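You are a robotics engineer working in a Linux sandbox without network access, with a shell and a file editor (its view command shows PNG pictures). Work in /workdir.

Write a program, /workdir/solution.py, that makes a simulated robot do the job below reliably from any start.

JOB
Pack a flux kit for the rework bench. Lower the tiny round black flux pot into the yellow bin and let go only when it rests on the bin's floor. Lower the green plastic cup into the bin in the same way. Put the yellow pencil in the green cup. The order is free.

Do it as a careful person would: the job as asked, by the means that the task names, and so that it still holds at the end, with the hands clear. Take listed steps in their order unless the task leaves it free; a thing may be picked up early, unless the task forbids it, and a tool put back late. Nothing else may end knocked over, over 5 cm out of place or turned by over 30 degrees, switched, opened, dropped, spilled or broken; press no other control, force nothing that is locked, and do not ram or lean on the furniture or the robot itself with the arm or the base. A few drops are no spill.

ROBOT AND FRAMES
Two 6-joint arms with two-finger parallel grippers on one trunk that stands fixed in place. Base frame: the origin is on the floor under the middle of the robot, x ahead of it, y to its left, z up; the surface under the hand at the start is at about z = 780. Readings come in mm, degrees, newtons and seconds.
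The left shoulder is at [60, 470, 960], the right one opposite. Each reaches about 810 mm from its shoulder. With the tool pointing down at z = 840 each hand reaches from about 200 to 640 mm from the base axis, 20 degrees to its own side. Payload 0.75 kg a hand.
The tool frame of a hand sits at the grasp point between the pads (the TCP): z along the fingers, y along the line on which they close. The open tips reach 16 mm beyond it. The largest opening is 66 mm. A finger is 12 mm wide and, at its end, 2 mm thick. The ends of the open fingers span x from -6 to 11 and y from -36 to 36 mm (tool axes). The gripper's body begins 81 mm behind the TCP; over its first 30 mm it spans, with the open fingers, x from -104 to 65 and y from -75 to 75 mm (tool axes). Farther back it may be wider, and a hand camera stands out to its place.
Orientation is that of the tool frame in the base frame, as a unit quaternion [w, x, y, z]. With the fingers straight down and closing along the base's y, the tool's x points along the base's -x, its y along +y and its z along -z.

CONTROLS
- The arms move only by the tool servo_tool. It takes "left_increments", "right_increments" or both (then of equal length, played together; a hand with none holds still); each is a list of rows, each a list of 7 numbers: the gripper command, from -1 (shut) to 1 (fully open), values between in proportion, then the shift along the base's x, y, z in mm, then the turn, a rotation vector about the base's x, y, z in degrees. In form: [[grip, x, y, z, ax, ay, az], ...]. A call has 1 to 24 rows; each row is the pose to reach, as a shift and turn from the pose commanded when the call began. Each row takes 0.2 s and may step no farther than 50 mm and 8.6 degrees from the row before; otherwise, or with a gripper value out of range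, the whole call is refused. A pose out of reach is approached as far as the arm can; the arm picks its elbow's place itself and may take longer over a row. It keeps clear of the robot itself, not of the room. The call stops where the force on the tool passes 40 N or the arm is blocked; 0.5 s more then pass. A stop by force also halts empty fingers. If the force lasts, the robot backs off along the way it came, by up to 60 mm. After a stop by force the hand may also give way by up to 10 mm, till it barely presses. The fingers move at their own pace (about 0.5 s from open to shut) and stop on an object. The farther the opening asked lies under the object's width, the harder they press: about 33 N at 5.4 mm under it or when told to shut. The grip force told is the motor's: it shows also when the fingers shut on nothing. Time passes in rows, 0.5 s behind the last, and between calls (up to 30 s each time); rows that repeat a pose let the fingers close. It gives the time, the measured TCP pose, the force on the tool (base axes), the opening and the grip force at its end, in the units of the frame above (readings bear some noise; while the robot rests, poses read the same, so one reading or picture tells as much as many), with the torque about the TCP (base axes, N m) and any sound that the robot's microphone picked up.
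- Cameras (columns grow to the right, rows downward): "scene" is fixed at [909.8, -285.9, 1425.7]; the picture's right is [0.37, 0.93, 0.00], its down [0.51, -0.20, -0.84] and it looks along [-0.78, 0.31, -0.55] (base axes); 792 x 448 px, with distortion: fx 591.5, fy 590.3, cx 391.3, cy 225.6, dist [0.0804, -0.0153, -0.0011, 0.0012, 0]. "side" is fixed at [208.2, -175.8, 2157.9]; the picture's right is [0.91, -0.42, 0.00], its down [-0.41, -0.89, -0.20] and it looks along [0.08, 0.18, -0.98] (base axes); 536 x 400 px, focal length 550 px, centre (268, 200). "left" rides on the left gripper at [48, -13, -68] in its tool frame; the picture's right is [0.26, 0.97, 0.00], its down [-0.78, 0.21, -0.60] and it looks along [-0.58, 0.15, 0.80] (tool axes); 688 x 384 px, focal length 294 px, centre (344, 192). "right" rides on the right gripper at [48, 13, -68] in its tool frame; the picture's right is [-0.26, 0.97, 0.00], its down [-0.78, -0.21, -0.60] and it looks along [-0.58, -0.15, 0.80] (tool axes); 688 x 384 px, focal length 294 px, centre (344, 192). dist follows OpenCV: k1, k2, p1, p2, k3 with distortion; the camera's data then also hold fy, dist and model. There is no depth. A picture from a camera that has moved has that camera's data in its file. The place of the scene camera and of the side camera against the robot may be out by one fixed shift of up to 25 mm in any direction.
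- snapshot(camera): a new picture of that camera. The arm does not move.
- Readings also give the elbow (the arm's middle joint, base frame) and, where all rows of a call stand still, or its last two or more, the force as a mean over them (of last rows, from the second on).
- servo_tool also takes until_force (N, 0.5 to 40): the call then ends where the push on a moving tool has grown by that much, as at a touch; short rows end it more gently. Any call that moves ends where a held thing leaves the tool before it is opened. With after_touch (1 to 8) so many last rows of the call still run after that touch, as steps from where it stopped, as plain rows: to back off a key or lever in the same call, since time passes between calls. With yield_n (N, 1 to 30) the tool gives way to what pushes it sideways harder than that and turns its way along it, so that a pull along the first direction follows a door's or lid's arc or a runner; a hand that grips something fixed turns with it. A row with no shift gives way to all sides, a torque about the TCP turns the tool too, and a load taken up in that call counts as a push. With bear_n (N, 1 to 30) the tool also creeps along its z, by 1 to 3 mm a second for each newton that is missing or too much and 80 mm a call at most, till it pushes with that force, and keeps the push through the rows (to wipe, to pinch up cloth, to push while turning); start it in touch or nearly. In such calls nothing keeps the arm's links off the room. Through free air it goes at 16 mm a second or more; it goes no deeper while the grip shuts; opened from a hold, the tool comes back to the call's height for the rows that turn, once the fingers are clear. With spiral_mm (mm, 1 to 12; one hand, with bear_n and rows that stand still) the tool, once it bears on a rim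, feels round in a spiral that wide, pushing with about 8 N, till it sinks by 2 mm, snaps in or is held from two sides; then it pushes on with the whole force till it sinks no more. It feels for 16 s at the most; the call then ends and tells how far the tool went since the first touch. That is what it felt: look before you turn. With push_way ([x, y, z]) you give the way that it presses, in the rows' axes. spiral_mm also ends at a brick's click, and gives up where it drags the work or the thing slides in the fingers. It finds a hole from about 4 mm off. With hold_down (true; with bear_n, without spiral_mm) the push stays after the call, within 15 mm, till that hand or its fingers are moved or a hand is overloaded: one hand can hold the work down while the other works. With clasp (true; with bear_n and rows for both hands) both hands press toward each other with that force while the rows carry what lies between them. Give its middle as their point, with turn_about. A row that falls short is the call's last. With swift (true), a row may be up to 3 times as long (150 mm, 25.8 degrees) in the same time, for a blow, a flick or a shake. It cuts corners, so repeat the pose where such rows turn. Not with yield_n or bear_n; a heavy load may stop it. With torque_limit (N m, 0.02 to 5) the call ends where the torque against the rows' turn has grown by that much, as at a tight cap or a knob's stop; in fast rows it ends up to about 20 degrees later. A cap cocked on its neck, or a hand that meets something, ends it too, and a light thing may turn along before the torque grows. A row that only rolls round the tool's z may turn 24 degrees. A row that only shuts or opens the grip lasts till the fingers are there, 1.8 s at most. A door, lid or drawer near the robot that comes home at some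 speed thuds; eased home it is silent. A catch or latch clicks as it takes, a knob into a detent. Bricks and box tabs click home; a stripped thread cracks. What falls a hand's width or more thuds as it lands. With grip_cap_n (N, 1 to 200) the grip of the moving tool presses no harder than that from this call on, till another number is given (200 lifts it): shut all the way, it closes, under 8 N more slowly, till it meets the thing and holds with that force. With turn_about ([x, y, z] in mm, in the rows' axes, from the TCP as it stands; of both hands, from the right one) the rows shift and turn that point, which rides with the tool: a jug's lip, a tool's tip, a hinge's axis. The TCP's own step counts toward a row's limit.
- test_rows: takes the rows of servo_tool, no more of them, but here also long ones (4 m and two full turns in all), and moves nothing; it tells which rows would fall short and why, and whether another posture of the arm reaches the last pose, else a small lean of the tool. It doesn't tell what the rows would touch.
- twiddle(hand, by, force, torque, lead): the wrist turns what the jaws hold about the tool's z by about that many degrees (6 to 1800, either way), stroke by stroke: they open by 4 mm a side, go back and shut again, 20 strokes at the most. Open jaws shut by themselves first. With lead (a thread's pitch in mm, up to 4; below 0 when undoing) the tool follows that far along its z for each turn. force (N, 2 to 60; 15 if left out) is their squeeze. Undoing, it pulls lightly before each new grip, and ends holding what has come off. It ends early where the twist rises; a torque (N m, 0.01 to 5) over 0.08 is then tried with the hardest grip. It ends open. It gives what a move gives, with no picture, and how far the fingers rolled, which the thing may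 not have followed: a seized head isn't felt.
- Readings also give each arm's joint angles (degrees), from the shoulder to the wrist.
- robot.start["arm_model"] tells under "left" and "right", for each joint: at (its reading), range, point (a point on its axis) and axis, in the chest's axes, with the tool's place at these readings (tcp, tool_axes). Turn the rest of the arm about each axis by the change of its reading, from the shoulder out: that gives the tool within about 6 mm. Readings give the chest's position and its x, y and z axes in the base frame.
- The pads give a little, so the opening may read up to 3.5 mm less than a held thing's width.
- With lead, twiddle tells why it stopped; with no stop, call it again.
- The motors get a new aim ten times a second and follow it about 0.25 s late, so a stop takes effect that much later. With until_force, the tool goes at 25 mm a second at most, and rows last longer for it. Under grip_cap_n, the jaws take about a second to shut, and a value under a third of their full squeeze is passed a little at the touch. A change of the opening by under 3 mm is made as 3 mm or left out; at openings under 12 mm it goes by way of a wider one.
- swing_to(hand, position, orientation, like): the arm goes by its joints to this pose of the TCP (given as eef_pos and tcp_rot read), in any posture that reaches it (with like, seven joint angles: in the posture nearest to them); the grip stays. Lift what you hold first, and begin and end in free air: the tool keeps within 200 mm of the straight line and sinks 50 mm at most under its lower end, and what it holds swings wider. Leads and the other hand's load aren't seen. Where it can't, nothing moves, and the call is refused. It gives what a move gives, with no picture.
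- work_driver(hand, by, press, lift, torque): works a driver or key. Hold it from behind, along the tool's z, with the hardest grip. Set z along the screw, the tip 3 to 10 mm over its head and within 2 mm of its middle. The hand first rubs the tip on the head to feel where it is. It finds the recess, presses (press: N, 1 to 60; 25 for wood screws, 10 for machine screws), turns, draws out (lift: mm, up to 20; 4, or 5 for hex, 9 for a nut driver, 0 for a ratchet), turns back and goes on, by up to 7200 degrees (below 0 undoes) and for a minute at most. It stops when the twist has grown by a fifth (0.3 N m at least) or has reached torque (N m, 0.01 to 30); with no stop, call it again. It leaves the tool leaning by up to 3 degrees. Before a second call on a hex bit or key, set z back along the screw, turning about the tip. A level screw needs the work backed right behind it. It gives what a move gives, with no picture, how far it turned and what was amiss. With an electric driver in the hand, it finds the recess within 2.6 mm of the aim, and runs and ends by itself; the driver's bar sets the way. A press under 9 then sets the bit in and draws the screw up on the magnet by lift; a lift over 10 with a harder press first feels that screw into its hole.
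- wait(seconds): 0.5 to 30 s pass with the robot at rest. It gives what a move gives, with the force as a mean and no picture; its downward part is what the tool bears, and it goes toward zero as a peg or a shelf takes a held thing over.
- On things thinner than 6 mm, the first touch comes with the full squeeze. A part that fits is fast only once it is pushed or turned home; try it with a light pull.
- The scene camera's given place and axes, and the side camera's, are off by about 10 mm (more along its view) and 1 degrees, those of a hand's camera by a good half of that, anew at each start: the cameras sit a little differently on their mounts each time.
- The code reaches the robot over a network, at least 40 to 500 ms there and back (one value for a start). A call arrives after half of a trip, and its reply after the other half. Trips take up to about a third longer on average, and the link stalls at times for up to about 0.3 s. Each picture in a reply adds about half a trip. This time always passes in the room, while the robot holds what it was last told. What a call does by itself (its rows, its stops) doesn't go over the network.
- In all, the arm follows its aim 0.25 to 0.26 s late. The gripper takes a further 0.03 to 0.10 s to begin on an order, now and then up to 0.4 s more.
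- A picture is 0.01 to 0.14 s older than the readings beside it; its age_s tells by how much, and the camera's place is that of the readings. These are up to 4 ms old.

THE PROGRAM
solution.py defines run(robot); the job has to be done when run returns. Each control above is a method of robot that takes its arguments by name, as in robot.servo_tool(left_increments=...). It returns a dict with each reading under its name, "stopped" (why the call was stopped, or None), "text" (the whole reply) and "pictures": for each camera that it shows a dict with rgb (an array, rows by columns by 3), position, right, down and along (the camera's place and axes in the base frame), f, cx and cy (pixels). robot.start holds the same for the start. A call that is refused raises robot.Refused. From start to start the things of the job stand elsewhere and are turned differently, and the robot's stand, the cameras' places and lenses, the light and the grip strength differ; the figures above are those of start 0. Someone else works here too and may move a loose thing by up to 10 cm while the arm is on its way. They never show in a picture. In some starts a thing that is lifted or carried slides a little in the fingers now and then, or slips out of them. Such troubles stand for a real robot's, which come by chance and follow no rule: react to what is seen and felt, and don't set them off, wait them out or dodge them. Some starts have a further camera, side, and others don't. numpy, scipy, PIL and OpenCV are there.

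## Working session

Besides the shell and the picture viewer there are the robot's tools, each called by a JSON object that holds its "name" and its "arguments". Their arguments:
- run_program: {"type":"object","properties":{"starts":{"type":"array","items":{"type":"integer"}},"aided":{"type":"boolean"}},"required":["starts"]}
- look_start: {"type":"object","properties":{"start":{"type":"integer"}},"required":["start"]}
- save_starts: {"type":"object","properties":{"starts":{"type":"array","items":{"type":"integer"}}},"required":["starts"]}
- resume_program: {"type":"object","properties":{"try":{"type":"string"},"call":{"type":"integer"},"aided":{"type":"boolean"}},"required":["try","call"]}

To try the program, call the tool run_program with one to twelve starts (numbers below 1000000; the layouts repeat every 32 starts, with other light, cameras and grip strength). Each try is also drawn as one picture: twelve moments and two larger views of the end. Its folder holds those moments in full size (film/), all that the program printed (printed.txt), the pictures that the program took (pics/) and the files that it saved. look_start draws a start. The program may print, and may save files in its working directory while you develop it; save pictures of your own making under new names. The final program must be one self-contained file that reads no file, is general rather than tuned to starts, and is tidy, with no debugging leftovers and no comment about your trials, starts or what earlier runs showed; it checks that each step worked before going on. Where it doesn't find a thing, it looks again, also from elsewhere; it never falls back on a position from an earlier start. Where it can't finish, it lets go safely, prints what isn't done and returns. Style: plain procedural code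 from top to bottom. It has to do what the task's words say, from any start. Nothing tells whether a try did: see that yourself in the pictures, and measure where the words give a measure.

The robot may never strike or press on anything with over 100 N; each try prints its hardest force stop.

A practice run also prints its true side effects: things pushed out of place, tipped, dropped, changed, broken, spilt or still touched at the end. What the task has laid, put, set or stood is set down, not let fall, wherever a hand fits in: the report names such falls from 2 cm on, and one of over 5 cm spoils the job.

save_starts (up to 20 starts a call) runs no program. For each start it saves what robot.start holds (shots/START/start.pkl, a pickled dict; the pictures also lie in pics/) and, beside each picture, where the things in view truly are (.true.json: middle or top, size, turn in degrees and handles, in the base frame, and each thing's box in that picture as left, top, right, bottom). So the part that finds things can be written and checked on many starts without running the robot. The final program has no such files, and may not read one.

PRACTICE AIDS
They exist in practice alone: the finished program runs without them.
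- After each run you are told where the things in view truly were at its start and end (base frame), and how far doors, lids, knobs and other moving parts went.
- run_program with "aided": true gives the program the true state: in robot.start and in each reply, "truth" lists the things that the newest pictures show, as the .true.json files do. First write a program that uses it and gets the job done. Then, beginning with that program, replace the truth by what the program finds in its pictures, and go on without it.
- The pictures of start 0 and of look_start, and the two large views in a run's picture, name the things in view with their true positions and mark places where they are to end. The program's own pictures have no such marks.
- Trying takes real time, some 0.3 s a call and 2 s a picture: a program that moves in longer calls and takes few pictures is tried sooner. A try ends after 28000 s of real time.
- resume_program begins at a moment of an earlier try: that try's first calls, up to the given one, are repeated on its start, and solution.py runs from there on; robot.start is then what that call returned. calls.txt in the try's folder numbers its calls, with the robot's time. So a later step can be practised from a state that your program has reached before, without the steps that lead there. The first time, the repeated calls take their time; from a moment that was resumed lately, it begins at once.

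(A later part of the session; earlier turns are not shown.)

```bash
cd /workdir && ls && wc -l src/*.py && cat src/c_see.py
```

```text
a.txt
b.txt
ba.py
ba2.py
bak
build.sh
cache
cal0.pkl
calA.pkl
calB.pkl
camerr.py
col.pkl
dev.py
devtail.py
e1.py
e2.py
e3.py
e4.py
e5.py
e6.py
e7.py
e8.py
ed.py
ev.py
exptail.py
exptail2.py
exptail3.py
fing.pkl
fit1.py
fit2.py
fit3.py
fit4.py
fit5.py
geo.py
head.py
held.pkl
held2.pkl
heldp.pkl
heldp2.pkl
kin.py
lag.py
mont.py
pics
runs
shots
show.py
solution.py
src
start0
summ.py
t1.py
t10.py
t11.py
t12.py
t13.py
t14.py
t15.py
t16.py
t17.py
t18.py
t19.py
t2.py
t20.py
t21.py
t22.py
t23.py
t24.py
t25.py
t25b.py
t26.py
t27.py
t28.py
t29.py
t3.py
t30.py
t31.py
t32.py
t33.py
t34.py
t35.py
t36.py
t37.py
t38.py
t39.py
t4.py
t40.py
t41.py
t42.py
t43.py
t44.py
t45.py
t46.py
t47.py
t48.py
t49.py
t5.py
t50.py
t51.py
t52.py
t53.py
t54.py
t55.py
t56.py
t57.py
t58.py
t59.py
t6.py
t60.py
t61.py
t62.py
t63.py
t64.py
t7.py
t8.py
t9.py
td.py
tl.py
tr.py
v
w0.pkl
w1.pkl
w12.pkl
w14.pkl
w16.pkl
w18.pkl
w2.pkl
w5.pkl
w6.pkl
w9.pkl
  122 src/a_core.py
  187 src/b_cam.py
  324 src/c_see.py
  265 src/d_plan.py
  167 src/e_move.py
  308 src/f_job.py
 1373 total


# ---------------------------------------------------------------- the things and how they are found

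# Walls of the bin in its own frame (x0, x1, y0, y1, z0, z1); its low front lies towards -y.
BIN_BOXES = np.array([[-73.5, 73.5, -116, 116, 0, 3], [-73.5, -70, -116, 116, 0, 125], [70, 73.5, -116, 116, 0, 125],
                      [-73.5, 73.5, 112, 116, 0, 125], [-73.5, 73.5, 100, 116, 110, 125],
                      [-73.5, 73.5, -116, -112, 0, 65], [-73.5, -60, -116, -112, 0, 125],
                      [60, 73.5, -116, -112, 0, 125]], float)
BIN_FLOOR = TABLE + 4
CUP_HEIGHT, CUP_TOP, CUP_FOOT, CUP_FLOOR = 105.0, 34.8, 25.3, 3.0
POT_HEIGHT, POT_RADIUS = 18.0, 10.5
PENCIL_LENGTH, PENCIL_RADIUS = 83.0, 3.7
MAP = np.array([[150.0, -640.0], [760.0, 640.0]])     # the part of the table that the hands work over
PALE = 4.8                # log brightness that paper and mats pass, and the pot does not


def circle(radius, z, count=24):
    return radius * heading(np.arange(count) * 360 / count) + z * UP


SHAPES = {"bin": [np.array(list(itertools.product(*box.reshape(3, 2)))) for box in BIN_BOXES],
          "cup": [np.vstack([circle(CUP_FOOT, 0), circle(CUP_TOP, CUP_HEIGHT, 40)])],
          "pot": [np.vstack([circle(POT_RADIUS - 0.8, 0), circle(POT_RADIUS, POT_HEIGHT)])],
          "pencil": [np.vstack([circle(radius, x, 6) for radius, x in ((PENCIL_RADIUS, -PENCIL_LENGTH / 2),
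                               (PENCIL_RADIUS, PENCIL_LENGTH / 2 - 7), (1.5, PENCIL_LENGTH / 2))])[:, ::-1]
                     + PENCIL_RADIUS * UP]}


def pencil_points(ends):
    return np.vstack([end + circle(PENCIL_RADIUS, 0, 6) for end in ends])


def placed(points, place):
    """Points of a thing's own frame in the base frame; a place is (x, y, z of its foot, yaw)."""
    return points @ turn("z", place[3]).T + place[:3]


def local(points, place):
    return (points - place[:3]) @ turn("z", place[3])


def tints(view):
    """Per pixel, how much it looks like each thing: for the bin and the cup from -1 (no) to 1 (yes)."""
    if "tints" not in view:
        red, green, blue = np.moveaxis(cv2.GaussianBlur(view["rgb"].astype(np.float32), (0, 0), 0.7), -1, 0)
        ruddy, sunny = np.log((red + 4) / (green + 4)), np.log((green + 4) / (blue + 4))
        cup = np.clip(np.minimum.reduce([(np.where(red < 50, 0.25, 0.12) * sunny - ruddy) / 0.15, (sunny + 0.05) / 0.1,
                                         (120 - green) / 20, (90 - red) / 20]), -1, 1)
        cup[(cup < 0) & (red < 30)] *= 0.2
        yellow = np.minimum.reduce([(sunny - 1.95 * ruddy - 0.27) / 0.15, (ruddy + 0.15) / 0.1, (red - 40) / 10])
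        warm, light = np.log((red + 20) / (blue + 20)), np.log(green + 12)
        view["tints"] = {"bin": np.clip(yellow, -1, 1) * (cup < 0), "cup": cup, "warm": warm, "light": light,
                         "ground": np.maximum(warm, np.minimum(3 * (light - PALE), 0.7)),      # wood, bin, paper or mat
                         "yellow": np.log(np.maximum(green - blue, 0) + 12)}
    return view["tints"]


def over_bin(points):
    return (abs(local(points, world["bin"])[..., :2]) < (70, 112)).all(-1)


def unhidden(view, level):
    """The pixels of a view in which neither the fingers nor the bin or the cup cover what lies at a level."""
    free = view["free"].copy()
    for name in {"bin", "cup"} & set(world):
        for part in SHAPES[name]:
            if TABLE + part[:, 2].max() > level:
                free &= ~outline_mask(view, placed(part, world[name]), 3)
    return free


def blur(image, sigma):
    return cv2.GaussianBlur(image.astype(np.float32), (0, 0), sigma)


def coverage(name, place, scenes):
    """How much of a thing's colour its outline at a place takes in, and how much of that outline is in sight."""
    parts = [placed(part, place) for part in SHAPES[name]]
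    found = seen = 0.0
    for view, tint, free in scenes:
        mask = np.zeros(tint.shape, np.uint8)
        for part in parts:
            mask |= outline_mask(view, part)
        found += cv2.mean(tint, mask)[0] * cv2.countNonZero(mask)
        seen += cv2.countNonZero(mask & free)
    return found, seen


def scene_of(name, view):
    """A view with a thing's tint in it; the pot and the pencil are told from what lies round their last place."""
    tint, free = tints(view), view["free"]
    if name in ("bin", "cup"):
        image, free = tint[name], free & ((tint["bin"] <= 0) | (name == "bin"))
    else:
        near = outline_mask(view, placed(SHAPES[name][0], world[name]), 45) & free
        near = near if near.any() else free
        if name == "pot":
            image = 2 - 4 * tint["warm"] / max(np.percentile(tint["warm"][near], 75), 0.25)
            image = np.minimum(image, (np.percentile(tint["light"][near], 75) + 0.5 - tint["light"]) / 0.2)
        else:
            image = (tint["yellow"] - np.median(tint["yellow"][near]) - 0.3) / 0.15
    return view, (np.clip(image, -1, 1) * free).astype(np.float32), free.astype(np.uint8)


def fit_outline(name, place, scenes, step):
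    """Moves a place until the thing's outline covers its colour best in all views."""
    free = [0, 1, 3] if name in ("bin", "pencil") else [0, 1]

    def shifted(x):
        return place + x @ np.eye(4)[free]

    simplex = np.vstack([np.zeros(len(free)), step * np.diag([1, 1, 0.5][:len(free)])])
    best = minimize(lambda x: -coverage(name, shifted(x), scenes)[0], simplex[0], method="Nelder-Mead",
                    options={"initial_simplex": simplex, "xatol": step / 30, "fatol": np.inf, "maxfev": 150})
    return shifted(best.x)


def find_vessel(name, group, low, high):
    """The place of the bin or the cup within a rectangle of the table, or None."""
    scenes = [scene_of(name, view) for view in group]
    size = {"bin": 40.0, "cup": 10.0}[name]
    total, weights = 0.0, 0.2
    for height in (30, 60, 90):
        grid = table_grid(np.array(low) - 3 * size, np.array(high) + 3 * size, TABLE + height, 4.0)
        for view, tint, free in scenes:
            flat, weight = laid_flat(view, tint, free, grid)
            total, weights = total + flat * weight, weights + weight
    votes = blur(total / weights, size / 4)
    x, y = grid[np.unravel_index(votes.argmax(), votes.shape)][:2]
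    seeds = [np.array([x, y, TABLE, yaw]) for yaw in (range(0, 360, 45) if name == "bin" else [0])]
    if name in world:
        seeds.append(np.r_[world[name][:2], TABLE, world[name][3]])
    fits = [fit_outline(name, seed, scenes, 15 + size / 4) for seed in seeds]
    place = fit_outline(name, max(fits, key=lambda fit: coverage(name, fit, scenes)[0]), scenes, 4.0)
    found, seen = coverage(name, place, scenes)
    return place if seen > 1500 and found > 0.3 * seen else None


def silhouette(view, points):
    """Spots along the outline of a convex thing in a view, and the directions across it in the picture."""
    pixels = project(view, points)[0]
    corners = cv2.convexHull(pixels.astype(np.float32), returnPoints=False).ravel()
    spots, across = [], []
    for a, b in zip(corners, np.roll(corners, 1)):
        side = pixels[b] - pixels[a]
        count = int(min(np.linalg.norm(side), 600) / 3) + 1
        spots.append(points[a] + (np.arange(count)[:, None] + 0.5) / count * (points[b] - points[a]))
        across.append(np.tile(unit(side[::-1] * [1, -1]), (count, 1)))
    return np.vstack(spots), np.vstack(across)


def edge_strength(view, spots, across, width):
    """How sharply the colour changes across outlines, from 0 to 1."""
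    pixels = project(view, spots)[0]
    light, warm = (sample(image, pixels + width * across) - sample(image, pixels - width * across)
                   for image in (tints(view)["light"], tints(view)["warm"]))
    seen = sample(view["free"].astype(np.float32), pixels, "constant")
    return (np.tanh(np.hypot(light, 2 * warm) / 0.4) * seen).sum(-1) / (seen.sum(-1) + 10)


def fit_edges(name, place, view):
    """Shifts a place by up to a centimetre so that the thing's outline lies on the edges in a close view.
    Returns None where no sharp outline with the thing's colour in it is there."""
    for step, reach, width in ((1.0, 10, 3.0), (0.3, 5, 1.5)):
        spots, across = silhouette(view, placed(SHAPES[name][0], place))
        shifts = step * np.array(list(itertools.product(*[range(-reach, reach + 1)] * 2, [0])))
        strength = edge_strength(view, spots + shifts[:, None], across, width)
        place = place + np.r_[shifts[strength.argmax()], 0]
    found, seen = coverage(name, place, [scene_of(name, view)])
    return place if strength.max() > 0.45 and found > -0.2 * seen else None


def fit_held_cup(near, afar, load):
    """The points of a held cup in the tool frame, turned and slid so that it lies on the edges in the views of the
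    hand that holds it and of the other hand. The latter view may be out by a small shift."""
    rotation, position = near["tool"]
    likely = np.array([4, 10, 4, 5, 1.5, 5, 4, 4, 4])       # it turns most easily about the closing line
    random, fits = np.random.default_rng(0), []

    def moved(points, x):
        return points @ Rotation.from_rotvec(-x[..., :3], degrees=True).as_matrix() + x[..., None, 3:6]

    def strength(view, mean, x, width):
        shape = position + moved(load, mean) @ rotation.T
        spots, across = silhouette(view, shape)
        if view is near:
            spots, across = (np.vstack(part)[::2] for part in zip((spots, across), silhouette(view, shape[24:])))
        spots = Rotation.from_rotvec(-mean[:3], degrees=True).apply((spots - position) @ rotation - mean[3:6])
        spots = position + moved(spots, x) @ rotation.T + (view is afar) * x[:, None, 6:]
        return edge_strength(view, spots, across, width)

    for pivot in (-15, 0, 15):
        mean, spread = pivot * np.eye(9)[1], np.diag(likely ** 2)
        for width in (10, 8, 6, 5, 4, 3, 2, 2):
            x = random.multivariate_normal(mean, spread, 600)
            scores = (strength(near, mean, x, width) + strength(afar, mean, x, 0.7 + 0.35 * width)
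                      - 0.003 * ((x / likely) ** 2).sum(1))
            best = x[np.argsort(scores)[-30:]]
            mean, spread = best.mean(0), 1.6 * np.cov(best.T)
        fits.append((scores.max(), mean))
    score, x = max(fits, key=lambda fit: fit[0])
    return moved(load, x) if score > 1.25 else load


def bin_has_moved(view):
    """Whether much more yellow lies within the bin's outline at another place than at its last one."""
    scenes = [(view, np.maximum(tint, 0), free) for _, tint, free in [scene_of("bin", view)]]
    before = coverage("bin", world["bin"], scenes)[0]
    after = coverage("bin", fit_outline("bin", world["bin"], scenes, 30.0), scenes)[0]
    return after > state["alarm"] * before + 50


def orange_in_cup(view):
    """The pixels within the cup's rim, and how orange each pixel is: that is the pencil's colour in the cup's shade."""
    opening = outline_mask(view, placed(circle(CUP_TOP - 4, CUP_HEIGHT), world["cup"])) & view["free"]
    red, green, blue = np.moveaxis(np.log(blur(view["rgb"], 1.0) + 10), -1, 0)
    return opening, red - green - 0.2 * (green - blue)


def pencil_in_cup(view):
    opening, orange = orange_in_cup(view)
    return opening.any() and np.percentile(orange[opening], 98) > 0.03


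def fit_held_pencil(view, ends):
    """The ends of a held pencil in the tool frame, swung down about the grip if it shows so in front of the cup."""
    rotation, position = view["tool"]
    opening, orange = orange_in_cup(view)
    butt = outline_mask(view, position + pencil_points(ends[:1]) @ rotation.T, 10)
    tint = np.where(orange > 0.07, 1, -0.5) * (opening & ~butt)
    grip, swings = ends[0] + 10 * unit(ends[1] - ends[0]), np.r_[0, 21:52:3]
    swung = grip + (ends - grip) @ turn("y", swings * np.sign(ends[1, 0] - ends[0, 0]))
    covered = [tint[outline_mask(view, position + pencil_points(pair) @ rotation.T)].sum() for pair in swung]
    return swung[np.argmax(covered - 2 * swings)]


def standing_out(tint, rank, group, grid, level):
    """Top views of how a tint differs from its percentile nearby, of that percentile, and of the views' weight."""
    total, around, weights = 0.0, 0.0, 1e-3
    for view in group:
        flat, weight = laid_flat(view, tints(view)[tint], unhidden(view, level), grid)
        weight *= (level == TABLE) | over_bin(grid)
        coarse, seen = flat[3::7, 3::7], weight[3::7, 3::7] > 0
        if seen.any():
            filled = np.where(seen, coarse, blur(coarse * seen, 4) / np.maximum(blur(seen, 4), 1e-4))
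            ground = cv2.resize(percentile_filter(filled, rank, size=11), flat.shape[::-1])
            total, around, weights = total + (flat - ground) * weight, around + ground * weight, weights + weight
    return tuple(np.broadcast_to(image, grid.shape[:2]) for image in (total / weights, around / weights, weights))


def blobs(image, level, grid):
    """For each patch above a level: its middle, the direction, length and width of its extent, and its mask."""
    count, labels, stats, _ = cv2.connectedComponentsWithStats((image > level).astype(np.uint8))
    for label in range(1, count):
        if 120 < stats[label, cv2.CC_STAT_AREA] < 1500:
            points = grid[labels == label][:, :2]
            middle = points.mean(0)
            axes = np.linalg.svd(points - middle, full_matrices=False)[2]
            low, high = np.percentile((points - middle) @ axes.T, [0.5, 99.5], axis=0)
            yield middle + (low[0] + high[0]) / 2 * axes[0], axes[0], *(high - low + 1), labels == label


def find_pot(group, low, high, level):
    """The place of the pot: a small, dark, colourless spot on the table's wood or on the bin's floor.
    On paper or a mat it takes three views, in which it comes out round, to tell it from other dark spots."""
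    grid = table_grid(low, high, level + POT_HEIGHT / 2, 1.0)
    tint, longest = ("ground", 32) if len(group) > 2 else ("warm", 40)
    warm, around, weights = standing_out(tint, 70, group, grid, level)
    light = standing_out("light", 50, group, grid, level)[0]
    if level == TABLE:
        spot = np.clip(-warm / np.maximum(around, 0.25), -1, 1)
    else:
        spot = np.clip(2 * np.minimum(-light, 0.9 - warm - around), 0, 1)
    best, place = 0.3, None
    for middle, _, length, width, mask in blobs(blur(spot, 1.0), 0.4, grid):
        distance = np.linalg.norm(grid[..., :2] - middle, axis=-1)
        ring = (distance > 19) & (distance < 26) & (weights > 0.05)
        if 16 < width < 27 and length < longest and ring.sum() > 450 and light[mask].mean() < 0.05:
            score = (spot[distance < 8].mean() - np.percentile(abs(spot[ring]), 65) - 0.01 * (length - width)
                     - 3 * max(0.4 - around[ring].mean(), 0) * (level == TABLE))
            if score > best:
                best, place = score, np.r_[middle, level, 0]
    return place


def find_pencil(group, low, high):
    """The place of the pencil, a light yellow stripe of its size; the yaw leads from its blunt end to its point."""
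    grid = table_grid(low, high, TABLE + PENCIL_RADIUS, 1.0)
    yellow = standing_out("yellow", 50, group, grid, TABLE)[0]
    light, around, _ = standing_out("light", 50, group, grid, TABLE)
    bright = light + np.maximum(around - PALE, 0)
    best, place = 0.3, None
    for middle, way, length, width, mask in blobs(blur(yellow, 0.8), 0.33, grid):
        ring = (cv2.dilate(mask.astype(np.uint8), np.ones((21, 21), np.uint8)) > 0) & (blur(mask, 2) < 0.02)
        if abs(length - PENCIL_LENGTH) < 12 and 4 < width < 13 and bright[mask].mean() > 0.15:
            score = yellow[mask].mean() - abs(yellow[ring]).mean()
            along = (grid[mask][:, :2] - middle) @ way
            ends = [yellow[mask][sign * along > length / 2 - 8].sum() for sign in (1, -1)]
            way = way if ends[0] < ends[1] else -way
            if score > best:
                best, place = score, np.r_[middle, TABLE, np.degrees(np.arctan2(way[1], way[0]))]
    return place


def map_clutter(group):
    """Distances over the table from whatever else lies on it; the wider such a thing, the higher it is taken to be."""
    grid = table_grid(*MAP, TABLE, 4.0)
    flats = [laid_flat(view, np.dstack([tints(view)["warm"], tints(view)["light"]]), unhidden(view, TABLE), grid)
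             for view in group]
    colours, weights = (np.array(part) for part in zip(*flats))
    warm, light = np.median(colours[(weights > 0.1) & (abs(grid[..., 0] - 400) < 100)], axis=0)
    wood = (colours[..., 0] > 0.6 * warm) & (colours[..., 1] < light + 0.4)
    other = (weights * wood).sum(0) < 0.22 * weights.sum(0)
    for name, reach in (("pot", (22, 22)), ("pencil", (55, 14))):
        if name in world:
            other &= (abs(local(grid, world[name])[..., :2]) > reach).any(-1)
    other = cv2.morphologyEx(other.astype(np.uint8), cv2.MORPH_CLOSE, np.ones((3, 3), np.uint8))
    other = cv2.medianBlur(other, 3)
    state["clutter"] = []
    for height, core in ((22, 1), (62, 9)):
        mask = cv2.erode(other, np.ones((core, core), np.uint8))
        outside, inside = (cv2.distanceTransform(part, cv2.DIST_L2, 5) for part in (1 - mask, mask))
        state["clutter"].append((TABLE + height, 4 * np.clip(outside - inside, -50, 50)))
```

```bash
cd /workdir && cat src/a_core.py src/b_cam.py
```

```text
"""Pack a flux kit: flux pot and green cup into the yellow bin, pencil into the cup.

Both hand cameras survey the table; these views calibrate the arms and show where the things are. Each thing is
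looked at again from close by before it is gripped, the pot and the cup are let go only when they are felt to rest
on the bin's floor, and every step is checked in a picture and tried again if it did not work.

Units are mm and degrees, in the base frame. A pose is a pair (rotation matrix, position).
"""
import itertools

import cv2
import numpy as np
from scipy.ndimage import map_coordinates, percentile_filter
from scipy.optimize import least_squares, minimize
from scipy.spatial.distance import cdist
from scipy.spatial.transform import Rotation

HANDS = ("right", "left")
JOINTS = [0, 1, 3, 4, 5, 6]          # the six real joints among the seven that are read
UP = np.array([0.0, 0.0, 1.0])
TABLE = 780.0
MAX_GAP = 66.0
NOTHING = np.zeros((0, 3))

arms = {}     # per hand: link lengths, limits, calibration, last grip command, points of what it holds
state = {}    # the robot and its latest reply
world = {}    # where the things were last seen


# ---------------------------------------------------------------- kinematics

def turn(axis, degrees):
    """Rotation matrices about the x, y or z axis; degrees may be an array."""
    vector = np.radians(np.asarray(degrees, float))[..., None] * np.eye(3)["xyz".index(axis)]
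    return Rotation.from_rotvec(vector.reshape(-1, 3)).as_matrix().reshape(vector.shape + (3,))


def facing(yaw, pitch=0.0, roll=0.0):
    """Tool orientation: fingers down, leaning back by pitch about the closing line, turned by yaw."""
    return turn("z", yaw) @ turn("y", pitch) @ turn("x", roll) @ np.diag([-1.0, 1.0, -1.0])


def unit(vector):
    return vector / np.linalg.norm(vector, axis=-1, keepdims=True)


def heading(degrees):
    return turn("z", degrees)[..., 0]


def read_arm(start, hand):
    model = start["arm_model"][hand]
    point = np.array(model["point"])
    upper = point[3] - point[1]
    return {"sign": model["axis"][0][2],
            "shoulder": point[1] + np.round(start["chest position"]),
            "upper": np.linalg.norm(upper),
            "bend": np.degrees(np.arccos(unit(upper)[2])) - model["at"][1],
            "fore": np.linalg.norm(point[5] - point[3]),
            "hand": np.linalg.norm(model["tcp"] - point[5]),
            "limits": np.array(model["range"])[JOINTS],
            "offsets": np.zeros(6), "mount": np.zeros(6), "grip": 1.0, "holds": None, "load": NOTHING}


def forward(hand, joints):
    """Tool poses for joint angles."""
    arm, q = arms[hand], np.moveaxis(np.asarray(joints, float), -1, 0)
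    plane = turn("z", arm["sign"] * q[0])
    upper = plane @ turn("y", q[1] + arm["bend"])
    fore = plane @ turn("y", q[1] + q[2] - 90)
    tool = fore @ turn("x", arm["sign"] * q[3]) @ turn("y", q[4]) @ turn("x", arm["sign"] * q[5]) @ turn("y", 90)
    return tool, (arm["shoulder"] + arm["upper"] * upper[..., 2] + arm["fore"] * fore[..., 0]
                  + arm["hand"] * tool[..., 2])


def inverse(hand, rotation, position):
    """Joint angles for tool poses, and the room left to the limits of joints and reach."""
    arm = arms[hand]
    wrist = position - arm["hand"] * rotation[..., 2] - arm["shoulder"]
    span, a, b = np.linalg.norm(wrist, axis=-1), arm["upper"], arm["fore"]
    azimuth = np.degrees(np.arctan2(wrist[..., 1], wrist[..., 0]))
    lean = np.degrees(np.arccos(wrist[..., 2] / span)
                      - np.arccos(np.clip((a * a + span ** 2 - b * b) / (2 * a * span), -1, 1)))
    fold = np.degrees(np.arccos(np.clip((span ** 2 - a * a - b * b) / (2 * a * b), -1, 1)))
    fore = turn("z", azimuth) @ turn("y", lean + fold - 90)
    m = np.swapaxes(fore, -1, -2) @ rotation @ turn("y", -90)
    joints = np.stack([arm["sign"] * azimuth, lean - arm["bend"], fold + arm["bend"],
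                       arm["sign"] * np.degrees(np.arctan2(m[..., 1, 0], -m[..., 2, 0])),
                       np.degrees(np.arccos(np.clip(m[..., 0, 0], -1, 1))),
                       arm["sign"] * np.degrees(np.arctan2(m[..., 0, 1], m[..., 0, 2]))], -1)
    read = joints - arm["offsets"]
    room = np.minimum(read - arm["limits"][:, 0], arm["limits"][:, 1] - read).min(-1)
    return joints, np.minimum.reduce([room, joints[..., 4] - 15, (a + b - span) / 2])


def corrected(hand, joints, rotation, position, offsets):
    """Poses reckoned from the motors, moved to where the joints' zero offsets truly put them."""
    told_rotation, told_position = forward(hand, joints)
    true_rotation, true_position = forward(hand, joints + offsets)
    change = true_rotation @ np.swapaxes(told_rotation, -1, -2)
    return change @ rotation, true_position + np.einsum("...ij,...j->...i", change, position - told_position)


def read_joints(hand):
    return np.array(state["reply"][hand + "_joint angles"])[JOINTS]


def read_pose(hand):
    w, x, y, z = state["reply"][hand + "_tcp_rot"]
    return Rotation.from_quat([x, y, z, w]).as_matrix(), np.array(state["reply"][hand + "_eef_pos"])


def tool_pose(hand):
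    return corrected(hand, read_joints(hand), *read_pose(hand), arms[hand]["offsets"])


def finger_gap(hand):
    return state["reply"][hand + "_finger_gap"]


def other_hand(hand):
    return HANDS[hand == "right"]


# ---------------------------------------------------------------- hand cameras and self-calibration

# Cross-sections of a finger: z along the tool, its span in x, inner and outer face from the pad plane.
FINGER = np.array([[16, -2, 8.5, 0, 2], [10, -4, 10, 0, 4], [3, -6.5, 11.5, 0.5, 7], [-3, -8.5, 13, 1, 9.5],
                   [-10, -11, 15, 1, 13], [-18, -15, 18, 1, 18], [-26, -20, 22, 2, 23], [-34, -24, 26, 2, 27],
                   [-46, -29, 29, 3, 29], [-60, -25, 25, 3, 28], [-72, -20, 20, 3, 27]])
# Points on the outline of a fingertip as its camera sees it: x, distance from the pad plane, z.
TIP_OUTLINE = np.array([[x, -0.25, 16] for x in (0.3, 3.3, 6.3)]
                       + [[-1.73 - 0.324 * k, -0.25 + 0.085 * k, 16 - k] for k in (2, 6, 10, 14)]
                       + [[8.28 + 0.217 * k, 0.89 + 0.39 * k, 16 - k] for k in (2, 6, 10, 14)])


def finger_corners(gap, side):
    return np.array([[x, side * (gap / 2 + y), z] for z, x0, x1, y0, y1 in FINGER
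                     for x in (x0, x1) for y in (y0, y1)])


def seated(rotation, position, mount):
    return rotation @ Rotation.from_rotvec(mount[:3], degrees=True).as_matrix(), position + rotation @ mount[3:]


def camera_pose(view, calibration=None):
    """True pose of the camera of a view; its columns are the picture's right, down and along."""
    arm = arms[view["hand"]]
    offsets, mount = calibration or (arm["offsets"], arm["mount"])
    return seated(*corrected(view["hand"], view["joints"], *view["told"], offsets), mount)


def project(view, points):
    """Pixels of base-frame points, and their depths."""
    rotation, position = view["pose"]
    local = (points - position) @ rotation
    return local[..., :2] / np.maximum(local[..., 2:], 5.0) * view["f"] + view["centre"], local[..., 2]


def sample(image, pixels, mode="nearest"):
    return map_coordinates(image, np.moveaxis(pixels, -1, 0)[::-1], order=1, mode=mode)


def outline_mask(view, points, grow=0):
    """Pixels covered by the convex hull of base-frame points."""
    mask = np.zeros(view["rgb"].shape[:2], np.uint8)
    pixels, depth = project(view, points)
    if (depth > 5).any():
        hull = cv2.convexHull(np.round(np.clip(pixels, -6000, 6000) * 8).astype(np.int32))
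        cv2.fillConvexPoly(mask, hull, 1, shift=3)
    if grow:
        mask = cv2.dilate(mask, cv2.getStructuringElement(cv2.MORPH_ELLIPSE, (2 * grow + 1,) * 2))
    return mask > 0


def place_view(view, margin=7):
    """Works out where a view was taken from and which of its pixels the fingers leave free."""
    hand = view["hand"]
    view["pose"] = camera_pose(view)
    view["tool"] = rotation, position = corrected(hand, view["joints"], *view["read"], arms[hand]["offsets"])
    left, right = (outline_mask(view, position + finger_corners(view["gap"], side) @ rotation.T, margin)
                   for side in (-1, 1))
    view["free"] = ~(left | right)


def make_view(hand, picture):
    view = {"hand": hand, "rgb": np.asarray(picture["rgb"], np.uint8), "f": picture["f"],
            "centre": np.array([picture["cx"], picture["cy"]]) - 0.5,
            "told": (np.array([picture["right"], picture["down"], picture["along"]]).T,
                     np.array(picture["position"])),
            "joints": read_joints(hand), "read": read_pose(hand), "gap": finger_gap(hand)}
    place_view(view)
    return view


def table_grid(low, high, z, pitch):
    x, y = np.meshgrid(np.arange(low[0], high[0], pitch), np.arange(low[1], high[1], pitch), indexing="ij")
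    return np.dstack([x, y, np.full(x.shape, z)])


def laid_flat(view, image, free, grid):
    """An image as seen from straight above on a grid, and a weight: 0 where unseen, more where seen from near."""
    pixels, depth = project(view, grid)
    pixels = pixels.astype(np.float32)
    seen = cv2.remap(free.astype(np.float32), pixels, None, cv2.INTER_LINEAR) > 0.99
    sight = view["pose"][1] - grid
    distance = np.linalg.norm(sight, axis=-1)
    weight = seen * (depth > 20) * np.clip(sight[..., 2] / distance, 0, 1) ** 2 * 250 / np.maximum(distance, 150)
    return cv2.remap(image, pixels, None, cv2.INTER_LINEAR, borderMode=cv2.BORDER_REPLICATE), weight


def table_spots(view):
    """Distinct spots of a view laid flat on the table: their places, their sight lines in camera axes, their looks."""
    grid = table_grid((100, -700), (900, 700), TABLE, 1.5)
    free = cv2.erode(view["free"].astype(np.uint8), np.ones((15, 15), np.uint8))
    flat, weight = laid_flat(view, cv2.cvtColor(view["rgb"], cv2.COLOR_RGB2GRAY), free, grid)
    sift = cv2.SIFT_create(contrastThreshold=0.008)
    found = {key.pt: key for key in sift.detect(flat, (weight > 0.05).astype(np.uint8))}.values()
    keys, looks = sift.compute(flat, [cv2.KeyPoint(*key.pt, key.size, 0, key.response, key.octave) for key in found])
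    spots = grid[0, 0] + 1.5 * np.array([(key.pt[1] - 0.25, key.pt[0] - 0.25, 0) for key in keys]).reshape(-1, 3)
    return spots, (project(view, spots)[0] - view["centre"]) / view["f"], looks


def match_views(group):
    """Rows of (view, other view, x, y, other x, other y): sight lines to one spot, up to 20 for each pair of views."""
    rows, seen = [np.zeros((0, 6))], [table_spots(view) for view in group]
    for (i, (spots, here, looks)), (j, (others, there, other_looks)) in itertools.combinations(enumerate(seen), 2):
        if min(len(spots), len(others)) < 10:
            continue
        alike = unit(looks) @ unit(other_looks).T * (cdist(spots, others) < 110)
        mate, best = alike.argmax(1), alike.max(1)
        rivals = (1 - alike < 1.5 * (1 - best[:, None])).sum(1) - 1
        sure = (best > 0.85) & (rivals == 0) & (alike.argmax(0)[mate] == np.arange(len(mate)))
        if sure.sum() < 10:
            continue
        a, b = here[sure], there[mate[sure]]
        _, fits = cv2.findEssentialMat(a, b, np.eye(3), cv2.RANSAC, 0.999, 1.2 / group[i]["f"])
        if fits is not None and fits.sum() >= 10:
            kept = np.c_[np.tile([i, j], (len(a), 1)), a, b][fits.ravel() > 0]
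            rows.append(kept[::len(kept) // 20 + 1])
    return np.vstack(rows)


def finger_outline(group):
    """Signed distance in pixels from the outline of the fingers, which are dark in all views."""
    red = np.percentile([view["rgb"][..., 0] for view in group], 70, axis=0)
    dark = (red < np.percentile(red, [25, 60]).mean()).astype(np.uint8)
    outside, inside = (cv2.distanceTransform(mask, cv2.DIST_L2, 5) for mask in (1 - dark, dark))
    return cv2.GaussianBlur(outside - inside, (0, 0), 0.8)


def softened(errors, scale):
    """Errors whose squares grow only slowly beyond the scale, so that outliers count little."""
    return np.sign(errors) * scale * np.sqrt(np.log1p((errors / scale) ** 2))


def calibrate(views):
    """Fits the joints' zero offsets and the cameras' seats so that the sight lines of all views meet,
    meet on the table where they show it, and the fingertips appear where they are seen.
    Returns how many matches bear this out: within the views of either hand or between the two, whichever is least."""
    groups = [[view for view in views if view["hand"] == hand] for hand in HANDS]
    matches = match_views(groups[0] + groups[1])
    if len(matches) < 60:
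        return 0
    which = matches[:, :2].astype(int).T
    sights = unit(np.stack([np.c_[matches[:, k:k + 2], np.ones(len(matches))] for k in (2, 4)]))
    stacks = [{"hand": hand, "joints": np.array([view["joints"] for view in group]),
               "told": [np.array([view["told"][k] for view in group]) for k in (0, 1)]}
              for hand, group in zip(HANDS, groups)]
    outlines = [finger_outline(group) for group in groups]
    spread = np.r_[np.tile([2, 0.5, 0.5, 3, 3, 3, 0.4, 0.4, 0.4, 5, 5, 5], 2), 0.5]

    def misses(x):
        poses = [camera_pose(stack, (y[:6], y[6:])) for stack, y in zip(stacks, x[:24].reshape(2, 12))]
        rotation, position = (np.concatenate(part) for part in zip(*poses))
        (a, b), (p, q) = np.einsum("knij,knj->kni", rotation[which], sights), position[which]
        normal = np.cross(a, b)
        square = np.maximum((normal ** 2).sum(1), 1e-6)
        s, t = ((np.cross(q - p, d) * normal).sum(1) / square for d in (b, a))
        pixel = np.maximum(np.hypot(s, t), 150.0) / views[0]["f"]
        height = (p + s[:, None] * a + q + t[:, None] * b)[:, 2] / 2 - TABLE - x[24]
        return ((q - p) * normal).sum(1) / np.sqrt(square) / pixel, height, np.sqrt(square) / pixel

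    def tip_misses(view, outline, mount):
        tips = np.vstack([(TIP_OUTLINE + [0, view["gap"] / 2, 0]) * [1, side, 1] for side in (-1, 1)])
        seat = dict(view, pose=seated(*view["told"], mount))
        return sample(outline, project(seat, view["read"][1] + tips @ view["read"][0].T)[0])

    def residuals(x, flat, scale):
        miss, height, weight = misses(x)
        tips = [tip_misses(group[0], outline, y[6:])
                for group, outline, y in zip(groups, outlines, x[:24].reshape(2, 12))]
        return np.r_[softened(np.r_[miss, (height * weight)[flat]], scale),
                     2 * softened(np.concatenate(tips), 2 * scale), 2 * x / spread]

    x, flat = np.zeros(25), np.zeros(len(matches), bool)
    for scale, band in ((8, 0), (2, 0), (0.8, 8), (0.6, 3), (0.6, 2), (0.6, 0)):
        x = least_squares(residuals, x, args=(flat, scale), x_scale=spread, ftol=1e-5, max_nfev=25).x
        miss, height, weight = misses(x)
        near = (abs(miss) < 1.5) & (weight > 0.1)
        if band and near.any():
            levels = np.arange(-band, band + 0.1, 0.5) if band > 3 else np.zeros(1)
            level = max(levels, key=lambda z: (abs(height[near] - z) < 2.0).sum())
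            flat = near & (abs(height - level) < min(band, 3))
    for hand, y in zip(HANDS, x[:24].reshape(2, 12)):
        arms[hand]["offsets"], arms[hand]["mount"] = y[:6], y[6:]
    for view in views:
        place_view(view)
    return np.bincount((which >= len(groups[0])).sum(0)[abs(miss) < 1], minlength=3).min()
```

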